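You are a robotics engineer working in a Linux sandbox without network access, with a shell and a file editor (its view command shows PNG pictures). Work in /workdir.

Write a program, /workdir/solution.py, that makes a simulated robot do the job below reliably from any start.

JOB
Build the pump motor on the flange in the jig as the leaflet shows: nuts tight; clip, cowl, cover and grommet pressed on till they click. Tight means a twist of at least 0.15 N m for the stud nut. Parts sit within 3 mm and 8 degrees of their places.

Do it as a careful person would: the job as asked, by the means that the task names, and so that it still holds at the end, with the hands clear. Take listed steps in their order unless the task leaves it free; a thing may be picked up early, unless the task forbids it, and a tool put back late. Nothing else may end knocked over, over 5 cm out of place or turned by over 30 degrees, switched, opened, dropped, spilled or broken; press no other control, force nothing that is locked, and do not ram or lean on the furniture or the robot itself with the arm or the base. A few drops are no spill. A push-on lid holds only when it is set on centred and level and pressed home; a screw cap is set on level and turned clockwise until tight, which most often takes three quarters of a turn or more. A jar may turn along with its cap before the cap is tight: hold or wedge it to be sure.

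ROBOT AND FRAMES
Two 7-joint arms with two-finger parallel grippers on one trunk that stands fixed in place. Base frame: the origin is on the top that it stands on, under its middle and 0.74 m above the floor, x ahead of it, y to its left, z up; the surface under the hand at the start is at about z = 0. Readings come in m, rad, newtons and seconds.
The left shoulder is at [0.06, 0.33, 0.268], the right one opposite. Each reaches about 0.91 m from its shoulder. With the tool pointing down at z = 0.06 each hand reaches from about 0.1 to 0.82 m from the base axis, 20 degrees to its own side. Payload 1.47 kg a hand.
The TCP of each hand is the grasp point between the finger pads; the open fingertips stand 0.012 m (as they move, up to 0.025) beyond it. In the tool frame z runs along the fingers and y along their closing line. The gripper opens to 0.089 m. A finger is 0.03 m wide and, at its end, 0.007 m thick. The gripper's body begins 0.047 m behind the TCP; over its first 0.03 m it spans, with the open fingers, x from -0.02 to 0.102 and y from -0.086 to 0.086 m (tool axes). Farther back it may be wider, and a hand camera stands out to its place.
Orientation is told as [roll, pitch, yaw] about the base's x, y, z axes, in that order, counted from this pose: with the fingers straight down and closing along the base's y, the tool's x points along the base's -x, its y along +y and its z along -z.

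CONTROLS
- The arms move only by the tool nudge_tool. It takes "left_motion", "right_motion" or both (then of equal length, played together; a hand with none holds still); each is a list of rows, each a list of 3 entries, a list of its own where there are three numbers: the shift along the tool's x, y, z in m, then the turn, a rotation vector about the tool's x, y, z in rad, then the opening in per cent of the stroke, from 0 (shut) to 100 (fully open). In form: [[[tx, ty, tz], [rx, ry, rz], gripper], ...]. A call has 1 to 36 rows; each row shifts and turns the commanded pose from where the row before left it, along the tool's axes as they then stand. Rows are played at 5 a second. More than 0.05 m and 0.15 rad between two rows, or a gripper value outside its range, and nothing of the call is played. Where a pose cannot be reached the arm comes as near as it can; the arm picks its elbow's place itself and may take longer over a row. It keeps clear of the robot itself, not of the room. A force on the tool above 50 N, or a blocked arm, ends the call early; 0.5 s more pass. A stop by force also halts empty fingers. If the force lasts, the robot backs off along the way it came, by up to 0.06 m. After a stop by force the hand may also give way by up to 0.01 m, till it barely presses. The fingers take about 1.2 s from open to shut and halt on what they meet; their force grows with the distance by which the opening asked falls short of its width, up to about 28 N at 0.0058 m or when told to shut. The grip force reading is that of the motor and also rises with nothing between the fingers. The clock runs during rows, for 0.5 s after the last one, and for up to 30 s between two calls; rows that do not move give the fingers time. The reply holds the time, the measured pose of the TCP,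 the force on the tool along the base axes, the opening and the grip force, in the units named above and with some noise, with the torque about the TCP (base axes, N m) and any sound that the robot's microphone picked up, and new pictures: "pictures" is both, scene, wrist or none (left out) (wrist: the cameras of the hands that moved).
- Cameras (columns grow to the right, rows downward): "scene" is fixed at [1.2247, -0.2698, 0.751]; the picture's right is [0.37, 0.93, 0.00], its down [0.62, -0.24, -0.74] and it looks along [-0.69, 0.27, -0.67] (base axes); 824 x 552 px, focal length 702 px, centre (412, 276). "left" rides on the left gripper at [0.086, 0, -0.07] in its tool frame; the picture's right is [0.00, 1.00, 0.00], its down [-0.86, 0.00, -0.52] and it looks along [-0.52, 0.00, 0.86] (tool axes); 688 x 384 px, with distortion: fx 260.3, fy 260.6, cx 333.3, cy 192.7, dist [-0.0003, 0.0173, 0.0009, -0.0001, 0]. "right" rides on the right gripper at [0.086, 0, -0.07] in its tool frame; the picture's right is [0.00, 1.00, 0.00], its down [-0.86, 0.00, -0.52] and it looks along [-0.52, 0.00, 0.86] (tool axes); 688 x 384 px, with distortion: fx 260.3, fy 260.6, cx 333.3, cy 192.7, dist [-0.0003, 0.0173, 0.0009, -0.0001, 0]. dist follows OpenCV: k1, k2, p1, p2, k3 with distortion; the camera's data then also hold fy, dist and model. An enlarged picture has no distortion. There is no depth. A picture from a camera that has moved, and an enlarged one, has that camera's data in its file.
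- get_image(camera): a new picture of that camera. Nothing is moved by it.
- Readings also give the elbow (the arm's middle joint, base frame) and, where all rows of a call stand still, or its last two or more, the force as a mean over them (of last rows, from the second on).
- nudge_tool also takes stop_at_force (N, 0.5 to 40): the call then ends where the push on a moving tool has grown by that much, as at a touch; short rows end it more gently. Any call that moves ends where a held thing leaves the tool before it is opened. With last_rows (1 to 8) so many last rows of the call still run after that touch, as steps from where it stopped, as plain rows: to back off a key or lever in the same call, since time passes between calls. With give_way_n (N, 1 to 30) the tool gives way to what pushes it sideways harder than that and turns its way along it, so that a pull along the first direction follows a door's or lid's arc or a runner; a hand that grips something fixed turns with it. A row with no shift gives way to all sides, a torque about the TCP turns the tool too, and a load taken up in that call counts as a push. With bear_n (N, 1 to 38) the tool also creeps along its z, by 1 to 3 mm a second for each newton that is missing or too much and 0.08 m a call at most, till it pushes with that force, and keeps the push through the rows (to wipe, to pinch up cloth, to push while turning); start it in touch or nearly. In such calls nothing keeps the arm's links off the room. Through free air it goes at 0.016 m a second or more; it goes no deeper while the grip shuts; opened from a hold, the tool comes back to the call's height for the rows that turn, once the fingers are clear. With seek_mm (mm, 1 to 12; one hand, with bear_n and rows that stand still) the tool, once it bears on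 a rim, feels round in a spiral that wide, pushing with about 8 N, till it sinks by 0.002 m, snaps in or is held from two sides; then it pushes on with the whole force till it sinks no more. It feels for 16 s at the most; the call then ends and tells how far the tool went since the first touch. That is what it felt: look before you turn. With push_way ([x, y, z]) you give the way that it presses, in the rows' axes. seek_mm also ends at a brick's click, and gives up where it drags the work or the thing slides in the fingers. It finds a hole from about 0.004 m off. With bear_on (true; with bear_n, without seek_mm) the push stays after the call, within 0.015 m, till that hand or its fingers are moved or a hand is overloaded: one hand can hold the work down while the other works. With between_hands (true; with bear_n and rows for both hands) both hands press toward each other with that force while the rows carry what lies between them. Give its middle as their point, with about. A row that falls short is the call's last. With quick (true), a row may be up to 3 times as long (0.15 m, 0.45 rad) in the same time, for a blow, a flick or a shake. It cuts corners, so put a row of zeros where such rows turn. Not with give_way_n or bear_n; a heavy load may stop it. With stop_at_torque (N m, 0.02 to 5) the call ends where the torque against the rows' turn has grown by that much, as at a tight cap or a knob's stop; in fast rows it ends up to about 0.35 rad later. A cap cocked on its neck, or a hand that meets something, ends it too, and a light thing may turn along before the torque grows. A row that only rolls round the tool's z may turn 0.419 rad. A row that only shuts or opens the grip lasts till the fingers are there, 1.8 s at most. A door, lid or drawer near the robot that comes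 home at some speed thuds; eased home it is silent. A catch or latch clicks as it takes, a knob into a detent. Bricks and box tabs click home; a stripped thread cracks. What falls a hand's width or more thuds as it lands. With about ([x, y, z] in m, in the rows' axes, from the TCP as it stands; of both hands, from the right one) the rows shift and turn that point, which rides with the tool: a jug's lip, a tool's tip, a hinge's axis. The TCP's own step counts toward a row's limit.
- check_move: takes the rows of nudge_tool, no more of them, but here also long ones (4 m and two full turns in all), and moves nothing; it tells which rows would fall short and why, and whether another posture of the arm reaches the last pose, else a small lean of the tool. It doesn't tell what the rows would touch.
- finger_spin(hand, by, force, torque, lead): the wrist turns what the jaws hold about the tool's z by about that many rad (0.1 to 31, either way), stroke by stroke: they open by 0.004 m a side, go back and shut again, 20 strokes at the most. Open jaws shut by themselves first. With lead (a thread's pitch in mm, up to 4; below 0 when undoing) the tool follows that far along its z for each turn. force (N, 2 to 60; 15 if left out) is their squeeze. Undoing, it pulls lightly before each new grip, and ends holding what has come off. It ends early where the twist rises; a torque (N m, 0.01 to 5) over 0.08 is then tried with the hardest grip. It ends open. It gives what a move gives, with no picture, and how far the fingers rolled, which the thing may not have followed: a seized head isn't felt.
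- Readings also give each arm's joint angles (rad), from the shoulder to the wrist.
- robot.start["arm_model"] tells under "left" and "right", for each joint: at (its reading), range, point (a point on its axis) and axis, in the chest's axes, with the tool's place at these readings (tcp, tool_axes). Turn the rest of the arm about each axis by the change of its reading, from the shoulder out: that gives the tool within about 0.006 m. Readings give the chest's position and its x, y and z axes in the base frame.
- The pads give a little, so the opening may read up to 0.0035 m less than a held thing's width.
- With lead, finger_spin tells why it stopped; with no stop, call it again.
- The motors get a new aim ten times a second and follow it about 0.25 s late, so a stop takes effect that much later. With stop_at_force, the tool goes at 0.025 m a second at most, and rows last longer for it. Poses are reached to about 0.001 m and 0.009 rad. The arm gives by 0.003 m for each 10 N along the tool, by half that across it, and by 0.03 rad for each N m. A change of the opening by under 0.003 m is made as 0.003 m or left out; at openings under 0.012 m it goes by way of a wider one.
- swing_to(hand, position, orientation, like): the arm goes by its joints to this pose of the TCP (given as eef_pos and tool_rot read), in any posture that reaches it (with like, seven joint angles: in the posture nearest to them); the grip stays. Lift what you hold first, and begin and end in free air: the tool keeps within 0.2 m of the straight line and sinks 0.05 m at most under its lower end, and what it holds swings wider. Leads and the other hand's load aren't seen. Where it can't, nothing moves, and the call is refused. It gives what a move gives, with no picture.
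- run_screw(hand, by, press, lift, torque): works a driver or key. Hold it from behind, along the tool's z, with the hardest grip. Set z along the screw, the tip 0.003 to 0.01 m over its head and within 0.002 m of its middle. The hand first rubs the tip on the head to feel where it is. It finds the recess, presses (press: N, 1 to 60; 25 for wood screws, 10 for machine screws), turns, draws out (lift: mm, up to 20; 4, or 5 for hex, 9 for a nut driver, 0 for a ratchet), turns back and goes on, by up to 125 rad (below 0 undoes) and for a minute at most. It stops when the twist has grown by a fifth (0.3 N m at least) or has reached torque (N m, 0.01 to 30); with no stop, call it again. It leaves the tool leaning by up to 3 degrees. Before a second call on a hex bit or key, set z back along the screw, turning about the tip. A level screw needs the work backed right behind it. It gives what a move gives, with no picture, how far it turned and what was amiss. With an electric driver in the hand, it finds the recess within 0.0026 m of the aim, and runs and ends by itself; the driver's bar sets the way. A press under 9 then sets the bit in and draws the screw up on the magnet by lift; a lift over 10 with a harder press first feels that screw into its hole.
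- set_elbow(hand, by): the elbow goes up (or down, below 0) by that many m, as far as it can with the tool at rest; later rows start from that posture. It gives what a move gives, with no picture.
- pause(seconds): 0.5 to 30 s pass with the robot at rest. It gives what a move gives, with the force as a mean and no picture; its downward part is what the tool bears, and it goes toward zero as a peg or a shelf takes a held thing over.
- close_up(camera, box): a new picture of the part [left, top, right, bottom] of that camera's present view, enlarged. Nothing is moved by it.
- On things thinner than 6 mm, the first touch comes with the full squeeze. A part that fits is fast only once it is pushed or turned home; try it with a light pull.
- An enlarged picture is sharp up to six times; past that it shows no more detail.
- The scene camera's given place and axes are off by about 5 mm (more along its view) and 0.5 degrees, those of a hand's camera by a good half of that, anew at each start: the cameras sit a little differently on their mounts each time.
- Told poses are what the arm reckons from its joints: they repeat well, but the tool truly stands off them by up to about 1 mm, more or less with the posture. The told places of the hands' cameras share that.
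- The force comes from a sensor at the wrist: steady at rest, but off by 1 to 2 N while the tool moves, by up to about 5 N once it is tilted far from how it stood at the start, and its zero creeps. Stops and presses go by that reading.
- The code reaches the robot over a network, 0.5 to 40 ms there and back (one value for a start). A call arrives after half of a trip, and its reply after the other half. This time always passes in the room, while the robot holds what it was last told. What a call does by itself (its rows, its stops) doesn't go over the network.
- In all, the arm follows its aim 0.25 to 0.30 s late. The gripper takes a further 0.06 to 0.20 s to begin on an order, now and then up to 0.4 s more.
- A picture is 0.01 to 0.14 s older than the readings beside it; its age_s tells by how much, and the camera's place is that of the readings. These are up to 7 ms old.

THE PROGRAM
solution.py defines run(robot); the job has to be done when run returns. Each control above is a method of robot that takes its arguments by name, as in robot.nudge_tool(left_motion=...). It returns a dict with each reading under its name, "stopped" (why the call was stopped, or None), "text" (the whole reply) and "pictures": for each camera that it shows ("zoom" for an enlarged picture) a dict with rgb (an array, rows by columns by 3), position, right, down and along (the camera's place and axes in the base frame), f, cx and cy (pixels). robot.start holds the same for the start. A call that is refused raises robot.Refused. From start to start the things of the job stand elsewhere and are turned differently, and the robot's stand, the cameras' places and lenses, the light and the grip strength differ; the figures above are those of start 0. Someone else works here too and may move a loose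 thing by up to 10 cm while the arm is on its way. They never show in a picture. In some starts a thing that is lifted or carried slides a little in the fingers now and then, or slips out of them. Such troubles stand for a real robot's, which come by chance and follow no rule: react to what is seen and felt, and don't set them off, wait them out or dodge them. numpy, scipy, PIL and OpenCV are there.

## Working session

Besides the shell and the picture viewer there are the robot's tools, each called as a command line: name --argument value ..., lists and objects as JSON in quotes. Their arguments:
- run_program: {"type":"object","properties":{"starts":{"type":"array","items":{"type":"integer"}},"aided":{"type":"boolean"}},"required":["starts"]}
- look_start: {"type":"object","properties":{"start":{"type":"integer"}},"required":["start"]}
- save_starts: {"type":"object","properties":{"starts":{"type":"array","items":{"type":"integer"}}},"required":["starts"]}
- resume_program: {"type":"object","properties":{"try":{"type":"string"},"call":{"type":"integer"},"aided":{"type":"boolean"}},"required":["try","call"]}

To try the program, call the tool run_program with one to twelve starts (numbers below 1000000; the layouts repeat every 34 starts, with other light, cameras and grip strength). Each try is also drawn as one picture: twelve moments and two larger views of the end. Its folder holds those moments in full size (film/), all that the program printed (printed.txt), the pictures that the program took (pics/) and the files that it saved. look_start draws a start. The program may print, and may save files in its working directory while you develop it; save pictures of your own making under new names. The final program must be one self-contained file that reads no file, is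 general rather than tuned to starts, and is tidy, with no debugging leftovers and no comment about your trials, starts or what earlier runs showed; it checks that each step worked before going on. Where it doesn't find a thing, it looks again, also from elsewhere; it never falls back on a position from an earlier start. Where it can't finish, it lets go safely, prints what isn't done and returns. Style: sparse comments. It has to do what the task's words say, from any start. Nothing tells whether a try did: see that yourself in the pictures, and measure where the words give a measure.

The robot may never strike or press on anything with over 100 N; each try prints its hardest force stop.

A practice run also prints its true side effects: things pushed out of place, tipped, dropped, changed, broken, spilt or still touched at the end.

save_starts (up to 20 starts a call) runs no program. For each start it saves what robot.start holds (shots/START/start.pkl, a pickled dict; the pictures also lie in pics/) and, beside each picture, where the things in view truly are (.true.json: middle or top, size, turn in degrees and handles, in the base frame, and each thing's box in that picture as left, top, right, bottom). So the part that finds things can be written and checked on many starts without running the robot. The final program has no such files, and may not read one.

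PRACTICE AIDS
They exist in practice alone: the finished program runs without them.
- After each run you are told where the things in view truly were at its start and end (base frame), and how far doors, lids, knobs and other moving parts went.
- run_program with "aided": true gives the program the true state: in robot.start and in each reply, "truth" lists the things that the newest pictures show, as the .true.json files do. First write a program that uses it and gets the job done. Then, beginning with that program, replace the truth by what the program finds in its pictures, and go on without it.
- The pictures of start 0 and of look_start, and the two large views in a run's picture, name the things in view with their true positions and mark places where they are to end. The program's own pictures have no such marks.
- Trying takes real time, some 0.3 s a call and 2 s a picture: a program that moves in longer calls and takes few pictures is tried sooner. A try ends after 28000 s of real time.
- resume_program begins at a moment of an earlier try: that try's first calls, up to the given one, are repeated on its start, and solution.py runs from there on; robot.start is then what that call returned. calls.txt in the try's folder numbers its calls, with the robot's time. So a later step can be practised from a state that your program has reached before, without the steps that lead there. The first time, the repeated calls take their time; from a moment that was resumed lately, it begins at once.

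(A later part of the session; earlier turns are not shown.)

```bash
cd /workdir && ls && wc -l src/*.py && cat dev/build.sh && ls tries 2>/dev/null | tail -20
```

```text
dev
pics
runs
shots
solution.py
src
start0
    18 src/05_dev.py
   235 src/10_geom.py
   157 src/20_shapes.py
   134 src/30_arm.py
   308 src/40_views.py
   102 src/45_edges.py
    71 src/47_lying.py
   275 src/50_hand.py
   316 src/60_cell.py
   203 src/70_grips.py
   524 src/80_job.py
    23 src/90_run.py
  2366 total
#!/bin/bash
cd /workdir
python3 - "$1" <<'P'
import glob,sys
final=sys.argv[1]=='final'
parts=[open(f).read().strip('\n') for f in sorted(glob.glob('src/*.py'))]
if final: parts=['\n'.join(l for l in p.split('\n') if not l.endswith('# DEV')) for p in parts]
open('solution.py','w').write('\n\n\n'.join(p for p in parts if p.strip())+'\n')
P
python3 -m py_compile solution.py && rm -rf __pycache__ && wc -l solution.py
```

```bash
cd /workdir && cat src/50_hand.py
```

```text
# ---------------------------------------------------------------- moving a hand

STROKE = 0.0888
RELEASE = 0.0045


class Trouble(Exception):
    """A step did not work."""


def gap(balls, things):
    """For each set of balls, its least distance from the things, up to 0.05 m."""
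    least = np.full(len(balls), 0.05)
    for thing in things:
        near = norm(balls[..., :3] - thing.middle) - balls[..., 3] < thing.size + 0.05
        if near.any():
            np.minimum.at(least, np.nonzero(near)[0], thing.distance(balls[near][:, :3]) - balls[near][:, 3])
    return least


def apart(balls, others):
    return (norm(balls[..., :, None, :3] - others[..., None, :, :3]) - balls[..., :, None, 3] - others[..., None, :, 3]).min((-1, -2))


def placed(balls, poses):
    centres = balls[:, :3] @ poses[:, :3, :3].transpose(0, 2, 1) + poses[:, None, :3, 3]
    return np.concatenate([centres, np.broadcast_to(balls[:, 3:], (*centres.shape[:2], 1))], -1)


def hull_balls(thing):
    """A few balls that hold a thing, in its own frame."""
    radius, height = thing.shape.radius, thing.shape.height
    if radius < 0.02:
        return grid((0,), (0,), np.linspace(0.8 * radius, height, int(height / radius) + 2), (radius,))
    around = np.arange(12) * np.pi / 6
    ring = np.c_[np.cos(around), np.sin(around)] * (radius - 0.006)
    return np.array([(*xy, z, 0.008) for xy in [*ring, *ring[::2] / 2] for z in (0.006, height - 0.006)])


def line(start, goal, step=0.04):
    swing = turn_vector(start[:3, :3].T @ goal[:3, :3])
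    way = goal[:3, 3] - start[:3, 3]
    count = int(np.ceil(max(norm(way) / step, norm(swing) / 0.14, 1)))
    return [frame(start[:3, 3] + way * share, start[:3, :3] @ turn(swing * share)) for share in np.arange(1, count + 1) / count]


class Hand:
    def __init__(self, cell, side):
        self.cell, self.robot, self.side = cell, cell.robot, side
        self.arm = Arm(self.robot.start, side)
        picture = self.robot.start["pictures"][side]
        self.mount, self.camera = Mount(picture), inverse(self.pose) @ picture_pose(picture)
        self.aim, self.asked, self.tare = self.pose, STROKE, np.zeros(6)
        self.held = self.hold = self.width = self.supposed = None
        self.calibrated, self.shunned, self.failed = False, [], []

    def reading(self, name):
        return np.array(self.cell.readings[f"{self.side}_{name}"])

    @property
    def pose(self):
        return frame(self.reading("eef_pos"), Rotation.from_euler("xyz", self.reading("tool_rot")).as_matrix() @ DOWN)

    @property
    def joints(self):
        return self.reading("joint angles")

    @property
    def opening(self):
        return float(self.reading("opening"))

    @property
    def load(self):
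        """Force and torque on the tool, counted from the last zero."""
        return np.r_[self.reading("ft_force"), self.reading("wrist_torque")] - self.tare

    @property
    def other(self):
        return next(hand for hand in self.cell.hands if hand is not self)

    def balls(self):
        joints = self.joints if self.supposed is None else self.supposed
        return np.vstack([self.arm.bulk(joints)[0], placed(rough_balls(self.opening), self.arm.poses(joints))[0]])

    def heed(self, reply):
        self.cell.readings = reply
        log(self, reply)  # DEV
        self.cell.listen(reply)
        if self.held:
            self.held.pose = self.pose @ self.hold
            if self.opening < max(0.4 * self.width, self.asked + 0.0008) or "left the tool" in (reply["stopped"] or ""):
                part, self.held, self.aim = self.held, None, self.pose
                self.cell.forget(part)
                self.grip(self.width + RELEASE)
                raise Trouble(f"the {part.name} slipped out of the {self.side} hand")
        return reply["stopped"] or ("out of reach" if "out of reach" in reply["text"] else None)

    def play(self, poses, opening=None, **options):
        """Goes through the poses; tells why it stopped, if it did."""
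        self.asked = self.asked if opening is None else float(np.clip(opening, 0, STROKE))
        for begin in range(0, len(poses), 36):
            aims = [self.aim, *poses[begin:begin + 36]]
            steps = [inverse(before) @ after for before, after in zip(aims, aims[1:])]
            rows = [[step[:3, 3].tolist(), turn_vector(step[:3, :3]).tolist(), 100 * self.asked / STROKE] for step in steps]
            rows = sabotage(self, rows, options)  # DEV
            reply = self.robot.nudge_tool(**{f"{self.side}_motion": rows}, **options)
            self.aim = aims[-1]
            if stopped := self.heed(reply):
                self.aim = self.pose
                return stopped
        return None

    def move(self, *poses, step=0.04, **options):
        """Straight moves from free air, counted from where the hand truly is."""
        if norm(self.aim[:3, 3] - self.pose[:3, 3]) > 0.0006:
            self.aim = self.pose
        stopped = self.play([pose for ends in zip([self.aim, *poses], poses) for pose in line(*ends, step)], **options)
        if stopped:
            raise Trouble(f"the {self.side} hand met something on its way")

    def rise(self, by, step=0.03):
        self.play(line(self.aim, shifted(self.aim, by * UP), step))

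    def grip(self, opening):
        if abs(opening - self.asked) > 0.0005 or abs(opening - self.opening) > 0.003:
            self.play([self.aim], opening)

    def zero(self):
        self.tare = self.tare + self.load

    def touch(self, pose, force, step=0.002):
        """Moves towards the pose till it meets something; tells whether it did."""
        self.zero()
        return bool(self.play(line(self.aim, pose, step), stop_at_force=force))

    def press(self, force, floor, steady=False):
        """Pushes down ever harder, giving way to all sides, till it bears the force, has sunk to the floor or hears a click."""
        give, place, heard, stalled = self.arm.give(self.joints), self.pose[:3, 3], len(self.cell.sounds), 0
        for _ in range(40):
            push, twist = self.load[:3], self.load[5]
            stalled += push[2] > force - 1.5
            easy = steady or norm(push[:2]) < 1 + 0.1 * force and abs(twist) < 0.04
            if stalled > (1 if easy else 3) or self.pose[2, 3] < floor or self.cell.clicked(heard):
                break
            way = give @ (push - min(max(push[2], 0) + 7, force) * UP) + 0.6 * steady * (place - self.pose[:3, 3]) * (1, 1, 0)
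            way[2] = max(way[2], floor - self.pose[2, 3] - 0.004)
            self.play([frame(self.aim[:3, 3] + way, turn(np.clip(0.08 * twist, -0.02, 0.02) * UP) @ self.aim[:3, :3])])

    def ease(self):
        """Takes the push off."""
        if norm(self.aim[:3, 3] - self.pose[:3, 3]) > 0.0016:
            self.play(line(self.aim, frame(self.pose[:3, 3], self.aim[:3, :3]), 0.008))

    def seek(self, force):
        """Bears on a rim and feels round for the way down."""
        self.play([self.aim] * 2, bear_n=force, seek_mm=3, push_way=(-self.aim[2, :3]).tolist())
        self.aim = self.pose

    def spin(self, by, torque, lead):
        """Screws with the fingers; tells how far they rolled and whether the torque was reached."""
        reply = self.robot.finger_spin(hand=self.side, by=by, force=15, torque=torque, lead=lead)
        stopped = self.heed(reply) or ""
        self.aim, self.asked = self.pose, self.opening
        return float(re.search(r"rolled: (\S+)", reply["text"])[1]), "twist" in stopped

    def gaps(self, joints, opening=None, fingers=True):
        """For each posture, how near the arm, the gripper and its load come to things, the robot and the clutter."""
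        arm, links = self.arm.bulk(joints), self.arm.links
        tool = rough_balls(max(self.opening, self.asked) if opening is None else opening)
        if not fingers:
            tool = tool[tool[:, 2] < -0.075]
        elif self.held:
            tool = np.vstack([tool, placed(hull_balls(self.held), self.hold[None])[0]])
        tool = placed(tool, self.arm.poses(joints))
        moving = np.concatenate([arm[:, links > 2], tool], 1)
        things = [thing for thing in self.cell.everything() if thing is not self.held]
        shunned = [np.abs(np.atleast_2d(joints) - posture)[:, :6].max(1) / 4 - 0.025 for posture in self.shunned]
        return np.c_[gap(tool, things), gap(arm[:, links > 2], things), gap(arm[:, links == 2], things) + 0.015,
                     apart(moving, self.other.balls()), apart(tool, arm[:, links < 3]),
                     (moving[..., 2] - moving[..., 3]).min(1) + 0.01 - self.cell.clutter * fingers,
                     np.min([np.ones(len(arm)), *shunned], 0)]

    def room(self, joints, opening=None, fingers=True):
        behind = ~self.cell.before_wall(self.arm.poses(joints)[:, :3, 3])
        return self.gaps(joints, opening, fingers).min(1) - behind

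    def passable(self, start, goal, ends):
        """Whether the straight way between two postures is free; near the ends it may be as tight as they are."""
        path = np.linspace(start, goal, int(np.abs(goal - start).max() / 0.025) + 3)
        slopes = np.array([0.06, 0.02, 0.02, 0.03, 0.03, 0.06, 0.02])
        needed = np.min([gaps - 0.003 + np.outer(np.abs(path - end)[:, :6].max(1), slopes) for end, gaps in ends], 0)
        return all((self.gaps(path[::every]) > np.minimum(needed[::every], 0.022)).all() for every in (8, 1))

    def raised(self, joints, by):
        for inward in (0, 0.4, 0.9):
            pose = self.arm.poses(joints)[0]
            way = UP - inward * unit((pose[:3, 3] - self.arm.shoulder) * (1, 1, 0))
            found, good = self.arm.solve(shifted(pose, by * way)[None], joints)
            if good[0] and np.abs(found[0] - joints).max() < 1.2:
                return found[0]
        return joints

    def route(self, goal):
        """Postures by which the goal is reached without touching anything."""
        start = self.joints
        ends = [(end, self.gaps(end)[0]) for end in (start, goal)]
        if self.passable(start, goal, ends):
            return [goal]
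        sides = [[[end]] + [[end, over] for over in (self.raised(end, by) for by in (0.05, 0.11, 0.18, 0.27))
                            if over is not end and self.passable(end, over, ends)] for end in (start, goal)]
        for i, j in sorted(np.ndindex(*map(len, sides)), key=sum)[1:]:
            if self.passable(sides[0][i][-1], sides[1][j][-1], ends):
                return sides[0][i][1:] + sides[1][j][::-1]
        chance = self.cell.chance
        for attempt in range(900):
            early, late = paths = [side[int(len(side) * chance.random() ** 2)] for side in sides]
            share = chance.random(7) if attempt < 60 or attempt % 3 == 2 else attempt % 3
            via = early[-1] + (late[-1] - early[-1]) * share + chance.normal(0, 0.1 + 0.3 * chance.random(), 7) * (1, 1, 0.7, 1, 0.6, 0.6, 1)
            via[1] -= 0.4 * chance.random() * (attempt < 60 or attempt % 3 == 2)
            if self.arm.slack(via) < 0.1 or self.held and self.arm.poses(via)[0, 2, 2] > -0.4 or self.room(via)[0] < 0.012:
                continue
            reached = [self.passable(path[-1], via, ends) for path in paths]
            if all(reached):
                return self.shortened([*early, via, *late[::-1]], ends)
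            for side, path, good in zip(sides, paths, reached):
                side += [[*path, via]] * good
        self.shunned.append(goal)
        raise Trouble(f"the {self.side} arm finds no free way")

    def shortened(self, path, ends):
        """The path without its first posture, and without those that can be passed by."""
        if len(path) < 2:
            return []
        farthest = next(i for i in range(len(path) - 1, 0, -1) if i == 1 or self.passable(path[0], path[i], ends))
        return [path[farthest], *self.shortened(path[farthest:], ends)]

    def swing(self, goal, splits=3):
        """Goes straight to a posture, in halves where the tool would bow out or the robot refuses."""
        start = self.joints
        path = self.arm.poses(np.linspace(start, goal, 9))
        bow = norm(path[:, :3, 3] - np.linspace(path[0, :3, 3], path[-1, :3, 3], 9)).max()
        if bow < 0.12 or not splits:
            angles = Rotation.from_matrix(path[-1, :3, :3] @ DOWN).as_euler("xyz")
            with suppress(self.robot.Refused):
                _n[0] += 1  # DEV
                reply = self.robot.swing_to(hand=self.side, position=path[-1, :3, 3].tolist(),
                                            orientation=angles.tolist(), like=goal.tolist())
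                _n[0] -= 1  # DEV
                self.aim = path[-1]
                if self.heed(reply):
                    self.aim = self.pose
                    self.shunned.append(self.joints)
                    raise Trouble(f"the {self.side} arm met something on its way")
                return
            say("refused", goal)  # DEV
        if not splits:
            self.shunned.append(goal)
            raise Trouble(f"the {self.side} arm cannot swing there")
        self.swing((start + goal) / 2, splits - 1)
        self.swing(goal, splits - 1)

    def travel(self, goal):
        if np.abs(goal - self.joints).max() > 0.004:
            for joints in self.route(goal):
                self.swing(joints)

    def postures(self, poses):
        """For each pose a posture with a level elbow, or else with a swivelled one, and whether there is any."""
        poses = np.array(poses)
        joints, good = self.arm.solve(poses, self.arm.guess(poses, 0.0))
        for swivel in (0.5, -0.5):
            again = ~good & (np.abs(joints[:, 6]) > 2.9)
            if again.any():
                joints[again], good[again] = self.arm.solve(poses[again], self.arm.guess(poses[again], swivel))
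        return joints, good
```

```bash
cd /workdir && cat src/80_job.py
```

```text
# ---------------------------------------------------------------- handling parts

WEIGHTS = {"stator": 6.6, "rotor": 3.3, "shield": 1.4}


class Handler:
    """Takes parts up, keeps an eye on them and sets them down."""

    def __init__(self, cell):
        self.cell, self.taken = cell, None

    def approach(self, reach, part):
        """Brings the open fingers round the part, looking at it twice on the way."""
        cell, hand = self.cell, reach.hand
        for search, sure in ((0.007, 0.85 * SURE), (0.003, 0.55 * SURE)):
            if not cell.confirm(hand, part, search, sure):
                raise Trouble(f"the {part.name} is not where it was")
            pose = part.pose @ reach.hold
            hand.move(shifted(pose, (part.top + 0.008 - lowest([pose], reach.opening)[0]) * UP))
        hand.move(pose, stop_at_force=8)

    def take(self, reach, part):
        cell, hand, grip = self.cell, reach.hand, reach.grip
        cell.activate(hand, part.place)
        hand.grip(min(reach.opening, hand.asked))
        hand.travel(reach.joints)
        hand.grip(reach.opening)
        try:
            self.approach(reach, part)
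            hand.zero()
            hand.grip(grip.shut * MM)
            if not max(grip.width - 4, grip.shut + 0.5) < hand.opening / MM < grip.width + 2.5:
                raise Trouble(f"the fingers missed the {part.name}")
        except Trouble:
            hand.failed.append(reach.pose)
            cell.forget(part)
            hand.grip(reach.opening)
            raise
        hand.held, hand.hold, hand.width = part, inverse(hand.pose) @ part.pose, hand.opening
        self.taken = replace(reach, pose=hand.pose)
        self.measure(hand, [part.pose], freedom(1, 0.1, 0.01, 2) if part.stands else freedom(1.5, 1, 4, 4))
        self.lift(hand)
        self.regard(hand)
        self.withdraw(hand)

    def lift(self, hand):
        """Lifts the part a little; one that lies on the work is left there if it pulls the work along."""
        part = hand.held
        if part.bottom < 0.004:
            hand.rise(0.012, 0.003)
            return hand.rise(0.008)
        for _ in range(4):
            hand.rise(0.005, 0.003)
            if -hand.load[2] > WEIGHTS.get(part.name, 0.5) + 2.5:
                hand.move(self.taken.pose, step=0.003)
                self.let_go(hand, self.taken.opening)
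                raise Trouble(f"the {part.name} is stuck")

    def measure(self, hand, poses, leeway):
        """Sees how the part sits in the hand; the first of the poses is left only for a clearly better one."""
        part, things = hand.held, self.cell.standing()
        view, trials = self.cell.look_at(hand, part, 0.008), [Thing(part.name, pose) for pose in poses]
        support, seen = fit(trials[0], [view], leeway, 0.003, things), trials[0]
        if support < 0.62:
            scores = [support] + [fit(trial, [view], leeway, 0.003, things) - 0.08 for trial in trials[1:]]
            support, seen = max(scores), trials[np.argmax(scores)]
        note("held", view, seen, support, things)  # DEV
        say("  held", part.name, round(support, 2), trials.index(seen), (seen.place - part.place) @ hand.pose[:3, :3] / MM, np.degrees(turn_vector(seen.pose[:3, :3] @ part.pose[:3, :3].T) @ hand.pose[:3, :3]))  # DEV
        if support > 0.42:
            part.pose, hand.hold = seen.pose, inverse(hand.pose) @ seen.pose

    def regard(self, hand):
        """Measures whether the lifted part has slid or swung in the fingers, and objects if it has gone too far."""
        part, pads = hand.held, frame((0, 0, fingertip(hand.width) - 0.004))
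        slid = [shifted(part.pose, -slide * UP) for slide in (0, 0.003, 0.006, 0.009, 0.012)]
        swung = [hand.pose @ pads @ frame(axes=turn((0, angle, 0))) @ inverse(pads) @ hand.hold
                 for angle in np.outer((0.1, 0.2, 0.35, 0.5), (1, -1)).ravel()]
        self.measure(hand, slid + swung, freedom(0.35 + 20 * norm(hand.hold[:3, 3] - pads[:3, 3]), 1, 1.2, 1))
        off = inverse(pads) @ hand.hold @ self.taken.hold @ pads
        say("  slide", norm(off[:3, 3]) / MM, "swing", np.degrees(lean_of(self.taken.hold @ hand.hold)))  # DEV
        if norm(off[:3, 3]) > 0.006 or lean_of(self.taken.hold @ hand.hold) > 0.09:
            raise Trouble(f"the {part.name} has shifted in the fingers")

    def let_go(self, hand, opening):
        part, hand.held = hand.held, None
        hand.play([hand.aim] * 2, min(hand.width + RELEASE, opening))
        if opening > hand.asked + 0.003:
            hand.grip(opening)
        hand.rise(max(part.top + 0.008 - lowest([hand.pose], opening)[0], 0.003), 0.012)

    def withdraw(self, hand):
        """Rises straight up, clear of all that stands near."""
        near = [thing.top for thing in self.cell.standing()
                if norm((thing.middle - hand.pose[:3, 3])[:2]) < min(thing.shape.radius, 0.06) + 0.03]
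        bottom = min(lowest([hand.pose], hand.opening)[0], hand.held.bottom if hand.held else 1)
        rise = max([self.cell.clutter, *near]) + 0.018 - bottom
        if rise > 0.003:
            hand.rise(rise, 0.015)

    def set_down(self, hand):
        """Puts the held part on a free spot, as upright as can be, or else back where it was."""
        cell, part = self.cell, hand.held
        reach = rest_option(cell, hand, part, self.taken.grip, inverse(hand.hold)) or self.taken
        say("set down", part.name, reach.pose[:3, 3] / MM, "lean", np.degrees(lean_of(reach.pose @ hand.hold)), "back" if reach is self.taken else "", loud=True)  # DEV
        hand.travel(reach.joints)
        hand.move(shifted(reach.pose, 0.022 * UP), step=0.02)
        if hand.touch(reach.pose, 4, 0.003) and hand.pose[2, 3] > reach.pose[2, 3] + 0.002:
            hand.press(7, reach.pose[2, 3] + 0.001)
            hand.ease()
        self.let_go(hand, reach.opening)
        if lean_of(part.pose) < 0.5 and part.bottom < 0.005:
            part.pose = level(*part.place[:2], 0, yaw_of(part.pose))
        else:
            cell.forget(part)
        self.withdraw(hand)

    def shift(self, part):
        """Stands a part where a hand can take it to the jig, or else takes a neighbour out of its way."""
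        cell = self.cell
        others = [other for other in cell.loose if other is not part and other.name in GRIPS]
        for each in [part, *sorted((other for other in others if other.distance(part.middle[None])[0] < 0.07),
                                   key=lambda other: norm(other.middle - part.middle))]:
            if reach := shift_option(cell, each):
                say("shift", each.name, reach.hand.side, "tilt", np.degrees(np.pi - lean_of(reach.pose)), reach.grip.width, reach.grip.tip, loud=True)  # DEV
                self.take(reach, each)
                return self.set_down(reach.hand)
        cell.forget(part)
        cell.forgive()
        raise Trouble(f"no hand can get at the {part.name}")

    def clear_hand(self):
        """Leaves the working hand empty and in free air."""
        hand = self.cell.active
        hand.ease()
        self.withdraw(hand)
        if hand.held:
            self.set_down(hand)


# ---------------------------------------------------------------- the job

PITCH = 1.0
THREAD = 5.9
TIGHT = 0.25
FIRM = 42


@dataclass
class Step:
    """Heights of the part's foot in mm: on its seat, where it meets its mate, and where it can no longer go astray."""
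    label: str
    seat: float
    entry: float
    snug: float
    on: str = "jig"
    at: tuple = (0, 0)
    clicks: bool = False
    tight: bool = True
    drop: int = 0
    span: float = 0
    push: float = 12

    @property
    def name(self):
        return self.label.split()[-1]

    @property
    def turns(self):
        """The turns about its own axis that leave the part as it was."""
        return np.arange(0, 6.28, PERIODS[self.name]) if self.name in PERIODS else ALL_ROUND


STEPS = [
    Step("lower bearing", 42, 46, 46.6, drop=3),
    Step("stator", 42, 99.5, 44, span=55, push=5),
    Step("rotor", 12, 102, 40, "stator"),
    Step("upper bearing", 96, 144, 141.5, "rotor", drop=5, span=12.5),
    Step("spacer", 104, 144, 141.5, "rotor", drop=2, span=12.5),
    Step("shield", 96, 144, 103, span=20),
    Step("first nut", 108, 123.5, 121, at=STUDS[0], tight=False, push=5),
    Step("second nut", 108, 123.5, 121, at=STUDS[1], push=5),
    # Tightened alone, the first nut would lever the shield up.
    Step("tightening of the first nut", 108, 123.5, 121, at=STUDS[0], push=5),
    Step("third nut", 108, 123.5, 121, at=STUDS[2], push=5),
    Step("seal", 116, 144, 141.5, "rotor", drop=1, span=12.5),
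    Step("fan", 124, 144, 141.5, "rotor", drop=1, span=12.5),
    Step("clip", 136.7, 144, 141.5, "rotor", clicks=True),
    Step("cowl", 108, 149, 112, clicks=True),
    Step("connector", 62.2, 90, 87.5, "stator", (12.1, BOX_Y), drop=14),
    Step("capacitor", 63.3, 90, 87.5, "stator", (-9.4, BOX_Y), drop=14),
    Step("cover", 86, 90, 88.8, "stator", (0, BOX_Y), clicks=True),
    Step("grommet", 106, 111, 109.3, "cover", (0, BOX_Y), clicks=True),
]


class Builder(Handler):
    def __init__(self, cell):
        super().__init__(cell)
        self.done, self.began, self.tries = [], 0, 0

    def seat(self, step, height=None):
        return self.cell.jig.pose @ level(*np.array([*step.at, step.seat if height is None else height]) * MM)

    def height(self, part):
        return (part.place[2] - self.cell.jig.place[2]) / MM

    def mate(self, step):
        return next(thing for thing in [*self.cell.built, self.cell.jig] if thing.name == step.on)

    def mouth(self, step):
        """Where the part meets its mate, in the mate's frame."""
        mate = self.mate(step)
        return np.array([*(step.at if mate.name in ("jig", "stator") else (0, 0)), step.entry - self.height(mate)]) * MM

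    def in_way(self, step, part):
        """Whether the part is on its seat or needs only a push to get there."""
        off = inverse(self.seat(step)) @ part.pose
        straight = lean_of(off) < 0.2 and (part.name not in PERIODS or abs(wrap(yaw_of(off), PERIODS[part.name])) < 0.1)
        highest = np.clip(step.entry - 1, step.snug, step.snug + 3)
        return straight and norm(off[:2, 3]) < 0.0025 and step.seat - 3 < self.height(part) < highest

    # ------------------------------------------------------------ planning

    def seat_options(self, hand, step, part, holds, opening, drops):
        """Ways to come straight down to these poses in the frame of the seated part."""
        cell = self.cell
        things = cell.everything(part)
        least = max(step.entry * MM, *(thing.top for thing in [cell.jig, *cell.built])) + 0.022 - step.seat * MM
        poses = [self.seat(step) @ hold for hold in holds]
        rises, joints, ease = approaches(hand, poses, opening, least + np.array([0, 0.015, 0.03]))
        options = []
        for i in np.nonzero(np.isfinite(rises))[0]:
            lifted = [shifted(poses[i], drop * MM * UP) for drop in range(drops + 1)]
            frees = clearance(lifted, opening, things)
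            drop = np.argmax(frees > 0.0006)
            free = clearance([shifted(lifted[drop], 0.004 * UP)], opening, things, rises[i] - 0.004)[0]
            if min(frees[drop], free) > 0.0006:
                target = self.seat(step, min(step.entry, step.seat + 50) + 6)[:3, 3]
                seen = in_sight(hand, [shifted(poses[i], (step.entry - step.seat + 22) * MM * UP)], target, things)[0]
                merit = min(free, 0.006) / 0.002 + 4 * ease[i] + 2 * seen - 0.4 * drop
                options.append(Reach(hand, holds[i], None, opening, poses[i], rises[i], joints[i], merit))
        return options

    def place_option(self, hand, step, part, grip, hold):
        holds = [level(yaw=yaw) @ hold for yaw in step.turns]
        options = self.seat_options(hand, step, part, holds, grip.width * MM + RELEASE, step.drop)
        for option in options:
            option.merit -= 0.2 * np.abs(option.joints - hand.joints).max()
        return best(options)

    def plans(self, hand, step, part, grip, tilt):
        """Ways to take the part that also let the same hand put it in."""
        places, period = {}, PERIODS.get(part.name, np.pi / 12)
        for option in pick_options(self.cell, hand, part, grip, upright_holds(grip, tilt)):
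            side = round(wrap(heading(option.hold[:2, 1]) + 0.01, period), 2)
            if side not in places:
                places[side] = self.place_option(hand, step, part, grip, option.hold)
            if places[side]:
                option.merit += places[side].merit + 1.5 * (hand is self.cell.active) - 0.1 * np.abs(option.joints - hand.joints).max()
                yield option

    def plan(self, step, part):
        for tilt in TILTS[:4]:
            plans = []
            for hand in self.cell.ready():
                with self.cell.other_parked(hand, part.place):
                    plans += [plan for grip in GRIPS[part.name] if grip.merit >= 0 for plan in self.plans(hand, step, part, grip, tilt)]
            if plans:
                return best(plans)
        return None

    # ------------------------------------------------------------ putting a part in

    def bring(self, reach, hover):
        """Carries the part low to beside the work, and only there lifts it over."""
        hand, over, centre = reach.hand, shifted(reach.pose, reach.rise * UP), self.cell.jig.place * (1, 1, 0)
        climb, sides = over[2, 3] - hand.pose[2, 3], heading(hand.pose[:3, 3] - centre) + np.array([0, 0.6, -0.6, 1.2, -1.2])
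        for side, out in grid(sides, (0.14, 0.18)) if climb > 0.03 else []:
            corner = frame(centre + (out * np.cos(side), out * np.sin(side), over[2, 3]), over[:3, :3])
            stop = shifted(corner, -climb * UP)
            joints, good = hand.arm.solve(np.array([stop, *line(stop, corner), *line(corner, over)]), reach.joints)
            smooth = good.all() and hand.arm.slack(joints).min() > 0.25 and np.abs(np.diff(joints, axis=0)).max() < 0.5
            if smooth and hand.room(joints).min() > 0.012:
                hand.travel(joints[0])
                return hand.move(corner, over, over, hover, step=0.025)
        hand.travel(reach.joints)
        return hand.move(hover, step=0.02)

    def sight(self, hand, step):
        """Measures the work and the held part from the posture in which they are to meet."""
        cell, mate, mouth = self.cell, self.mate(step), self.mouth(step)
        view, jig = cell.look(hand, cell.jig.place + 0.06 * UP, 0.075), Thing("jig", cell.jig.pose)
        support = fit(jig, [view], freedom(1, 0.7, 0.01, 0.3), 0.002, [*cell.standing(cell.jig), hand.held])
        note("jig", view, jig, support, [*cell.standing(cell.jig), hand.held])  # DEV
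        say("  jig", support, (jig.place - cell.jig.place) / MM, np.degrees(wrap(yaw_of(jig.pose) - yaw_of(cell.jig.pose))))  # DEV
        if support > 0.5:
            change = jig.pose @ inverse(cell.jig.pose)
            for thing in [cell.jig, *cell.built]:
                thing.pose = change @ thing.pose
        if mate is not cell.jig:
            trial, screens, slim = Thing(mate.name, mate.pose), [*cell.standing(mate), hand.held], mate.name == "rotor"
            view = cell.look(hand, carry(mate.pose, mouth - 0.007 * UP), 0.02 if slim else 0.04)
            if (shown_edges(view, trial, screens)[0][:, 2] > mouth[2] - 0.002).sum() > 14:
                support = fit(trial, [view], freedom(0.4, 0.2, 1 if slim else 0.05, 0.8), 0.003, screens)
                mate.pose = trial.pose if support > 0.45 else mate.pose
                note("mate", view, trial, support, screens)  # DEV
                say("  mate", mate.name, support, carry(inverse(cell.jig.pose) @ mate.pose, [(0, 0, 0), mouth]).ravel() / MM, np.degrees(yaw_of(inverse(cell.jig.pose) @ mate.pose)))  # DEV
        self.regard(hand)

    def line_up(self, step, height):
        """The part's pose at this height, in line with its mate as that truly stands."""
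        mate, pose = self.mate(step), self.seat(step, height)
        off = (carry(mate.pose, self.mouth(step)) - pose[:3, 3]) * (1, 1, 0)
        share = np.clip((height - 50) / (step.entry - 50), 0, 1) if "rotor" in (mate.name, step.name) else 1
        return shifted(pose, off * share) @ level(yaw=yaw_of(inverse(pose) @ mate.pose) if mate.name == "stator" else 0)

    def lower(self, hand, step, spin):
        """Feels for the way in and eases the part down, as far as the fingers have room."""
        cell, part, height = self.cell, hand.held, step.entry
        for attempt in range(9):
            spread, twist = 0.0009 * np.ceil((attempt - 1) / 4), 0.012 * (attempt > 0) * (-1) ** attempt * (part.name in PERIODS)
            probe = level(spread * np.cos(1.7 * attempt), spread * np.sin(1.7 * attempt), 0, twist) @ spin @ inverse(hand.hold)
            heights = step.seat + np.arange(step.drop + 5)
            poses = [self.line_up(step, each) @ probe for each in heights]
            free = clearance(poses, hand.width + RELEASE, cell.standing()) > 0.0003
            lowest_free = np.argmax(free) if free.any() else step.drop
            hand.move(self.line_up(step, min(height, step.entry) + 3) @ probe, step=0.01)
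            if hand.touch(poses[lowest_free], 5) and self.height(part) > heights[lowest_free] + 1:
                hand.press(step.push, poses[lowest_free][2, 3] + 0.0007)
                hand.ease()
                if step.on == "stator" and step.at[1] and self.height(part) > step.entry - 1:
                    hand.seek(10)
            height = self.height(part)
            say("  lowered", attempt, carry(inverse(cell.jig.pose), part.place) / MM, "release", heights[lowest_free])  # DEV
            inside = height < step.entry - 2.5
            if height < max(step.snug, heights[lowest_free] + 1.5) or cell.clicked(self.began) or inside and attempt > 1:
                return
            hand.rise(0.003)
            if not inside:
                self.regard(hand)
        raise Trouble(f"the {part.name} does not go in")

    def insert(self, hand, step):
        """Brings the held part onto its seat, or into the way to it, and lets it go."""
        cell, part = self.cell, hand.held
        reach = self.place_option(hand, replace(step, drop=step.drop + 2), part, self.taken.grip, inverse(hand.hold))
        if not reach:
            raise Trouble(f"the {part.name} cannot be put in as it is held")
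        spin = reach.hold @ hand.hold
        say("insert", step.name, "camera", np.degrees(heading((inverse(cell.jig.pose) @ reach.pose)[:2, 0])), "merit", reach.merit)  # DEV
        self.bring(reach, self.line_up(step, step.entry + 22) @ reach.hold)
        self.sight(hand, step)
        try:
            self.lower(hand, step, spin)
            self.let_go(hand, reach.opening)
        except Trouble:
            if part not in cell.lost or not self.in_way(step, part):
                raise
            cell.loose.append(cell.lost.pop())
        part.pose = self.line_up(step, self.height(part))

    # ------------------------------------------------------------ pressing and screwing

    def come_over(self, hand, step, part, opening, tip):
        """Stands the hand upright over the seat and tells its pose with the fingertips at that height on the seated part."""
        self.withdraw(hand)
        holds = [tool_pose((0, 0, tip + fingertip(opening)), yaw) for yaw in ALL_ROUND]
        options = self.seat_options(hand, step, part, holds, opening, 4)
        for option in options:
            option.merit -= 0.7 * np.abs(option.joints - hand.joints).max()
        reach = best(options)
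        if not reach:
            self.cell.activate(hand.other if hand.other.calibrated else hand, part.place)
            raise Trouble(f"the {hand.side} hand cannot get over the {step.name}")
        hand.grip(opening)
        hand.travel(reach.joints)
        return shifted(reach.pose, (self.line_up(step, step.entry) - self.seat(step, step.entry))[:3, 3])

    def press_home(self, hand, step, part):
        """Presses the part down with the fingertips; tells whether it sits at its depth and, if it is to click, has clicked."""
        cell, again = self.cell, step in self.done
        home = self.come_over(hand, step, part, step.span * MM, part.shape.height)
        highest = home[2, 3] + (max(self.height(part) - step.seat, 0) + 3.5) * MM
        hand.move(shifted(home, (highest + 0.003 - home[2, 3]) * UP), step=0.02)
        if not hand.touch(shifted(home, -0.008 * UP), 4) or not home[2, 3] - 0.003 < hand.pose[2, 3] < highest:
            say("  felt", step.name, (hand.pose[2, 3] - home[2, 3]) / MM + step.seat, loud=True)  # DEV
            return False
        touched = hand.pose[2, 3]  # DEV
        if step.clicks and not cell.clicked(self.began):
            for _ in range(1 + again):
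                hand.press(FIRM, home[2, 3] - 0.004, steady=True)
        else:
            hand.press(FIRM, home[2, 3] + 0.001, steady=True)
            hand.press(min(hand.load[2] + 8, FIRM), home[2, 3] - 0.004, steady=True)
        over = (hand.pose[2, 3] - home[2, 3]) / MM
        say("  pressed", step.name, (touched - home[2, 3]) / MM + step.seat, "->", over + step.seat, "of", step.seat, "force", hand.load[2], cell.sounds[self.began:], loud=True)  # DEV
        hand.ease()
        part.pose = self.line_up(step, step.seat)
        return abs(over) < 2.2 and (not step.clicks or cell.clicked(self.began) or again or self.tries > 1 and over < 0.9)

    def gauge(self, hand, step, part):
        """Sees how high a nut stands on its stud; the height counted from its turns is finer, and is kept if it agrees."""
        view = self.cell.look(hand, self.seat(step, step.seat + 12)[:3, 3], 0.028)
        trials = [Thing("nut", self.seat(step, height)) for height in np.arange(step.seat - 1, step.entry, 2)]
        scores = [fit(trial, [view], freedom(0.4, 2, 0.1, 0.01), 0, self.cell.standing(part)) for trial in trials]
        seen = trials[np.argmax(scores)]
        note("gauge", view, seen, max(scores), self.cell.standing(part))  # DEV
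        say("  gauge", max(scores), carry(inverse(self.cell.jig.pose), seen.place) / MM, "was", self.height(part))  # DEV
        if max(scores) > 0.42 and abs(self.height(seen) - self.height(part)) > 1.9:
            part.pose = seen.pose

    def screw(self, hand, step, part):
        """Runs a nut down to just above the shield, or till it is tight; tells whether it got there."""
        home, tight = self.come_over(hand, step, part, 0.033, 0.009), False
        hand.move(shifted(home, 0.024 * UP), step=0.02)
        if abs(self.height(part) - step.seat - THREAD) < 1.9:
            part.pose = self.seat(step, step.seat + THREAD)
        for _ in range(8):
            self.gauge(hand, step, part)
            left = self.height(part) - step.seat
            if tight and abs(left) < 2.6 or not step.tight and left < 1:
                return True
            hand.move(tool_pose(home[:3, 3] + max(left, 0) * MM * UP, heading(hand.pose[:2, 0])), stop_at_force=8)
            hand.grip(0)
            if hand.opening < 0.018:
                break
            rolled, tight = hand.spin(31 if step.tight else min(31, 2 * np.pi * (left - 0.7) / PITCH), TIGHT, PITCH)
            part.pose = self.seat(step, step.seat + max(left - PITCH * rolled / (2 * np.pi), 0))
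            if hand.opening < 0.025:
                hand.grip(0.033)
        hand.grip(0.033)
        return False

    # ------------------------------------------------------------ working through the leaflet

    def find_again(self, step, part):
        """Looks for a lost part, first on its seat if it was near that."""
        heights = np.arange(step.seat, step.entry + 1, 3)
        hints = [self.seat(step, height) @ level(yaw=yaw) for height in heights for yaw in step.turns[:1 + (part.name in PERIODS)]]
        middle = carry(self.seat(step, heights[:8].mean()), part.shape.extent.mean(0))
        near = part.name == step.name and norm((part.middle - middle)[:2]) < 0.09 and part.bottom > 0.004
        if not (near and self.cell.examine(part.name, middle, 0.03, hints)):
            self.cell.hunt(part.name, part.middle)

    def choose(self, step):
        """The part to go on with: one that is on the work comes first."""
        cell = self.cell
        while cell.lost:
            self.find_again(step, cell.lost.pop())
        for _ in range(2):
            if parts := [part for part in cell.loose if part.name == step.name]:
                return min(parts, key=lambda part: (not self.in_way(step, part), part.bottom < 0.004, not part.stands,
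                                                    norm(part.place - cell.jig.place)))
            cell.hunt(step.name)
        return next((part for part in cell.loose if part.name == step.name), None)

    def advance(self, step, part):
        """Does what comes next for the part; tells whether the step is done."""
        cell, inside = self.cell, self.in_way(step, part)
        self.tries += inside
        if not inside or self.tries % 3 == 0 and not cell.clicked(self.began):
            reach = part.stands and self.plan(step, part)
            if not reach:
                self.shift(part)
                return False
            say("take", step.name, reach.hand.side, "tilt", np.degrees(np.pi - lean_of(reach.pose)), reach.grip.width, reach.merit, reach.rise)  # DEV
            self.take(reach, part)
            self.insert(reach.hand, step)
            self.tries = 1
        if not (self.screw if step.name == "nut" else self.press_home)(cell.active, step, part):
            cell.forget(part)
            raise Trouble(f"the {step.name} is not home")
        cell.loose.remove(part)
        cell.built.append(part)
        return True

    def do(self, step):
        cell, trouble = self.cell, f"the {step.name} cannot be brought to the jig"
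        self.began, self.tries = len(cell.sounds), 0
        cell.forgive()
        for part in [part for part in cell.built if part.name == step.name and self.in_way(step, part)]:
            cell.built.remove(part)
            cell.loose.append(part)
        for _ in range(14):
            try:
                self.clear_hand()
                part = self.choose(step)
                if not part:
                    trouble = f"the {step.name} is nowhere to be seen"
                    break
                if self.advance(step, part):
                    return
            except (Trouble, cell.robot.Refused) as error:
                trouble = error
                say("TROUBLE", trouble, loud=True)  # DEV
        raise Trouble(trouble)

    def secure(self, heard):
        """After the sound of a catch coming undone, presses again on those that are still in reach."""
        for _ in range(3):
            if "pop" in self.cell.sounds[heard:]:
                heard = len(self.cell.sounds)
                for step in {step.at: step for step in self.done if step.clicks}.values():
                    self.do(step)

    def build(self):
        for step in STEPS[len(self.done):]:
            save_state(self)  # DEV
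            heard = len(self.cell.sounds)
            self.do(step)
            self.done.append(step)
            self.secure(heard)

    def leave(self):
        """Lets go of what is held, on whatever is below if there is no better place, and takes the hands away."""
        cell, hand = self.cell, self.cell.active
        for _ in range(2):
            with suppress(Trouble, cell.robot.Refused):
                self.clear_hand()
        with suppress(Trouble, cell.robot.Refused):
            if hand.held:
                hand.touch(shifted(hand.pose, -hand.held.bottom * UP), 4, 0.005)
                self.let_go(hand, hand.width + RELEASE)
            cell.park(hand, cell.jig.place)
```

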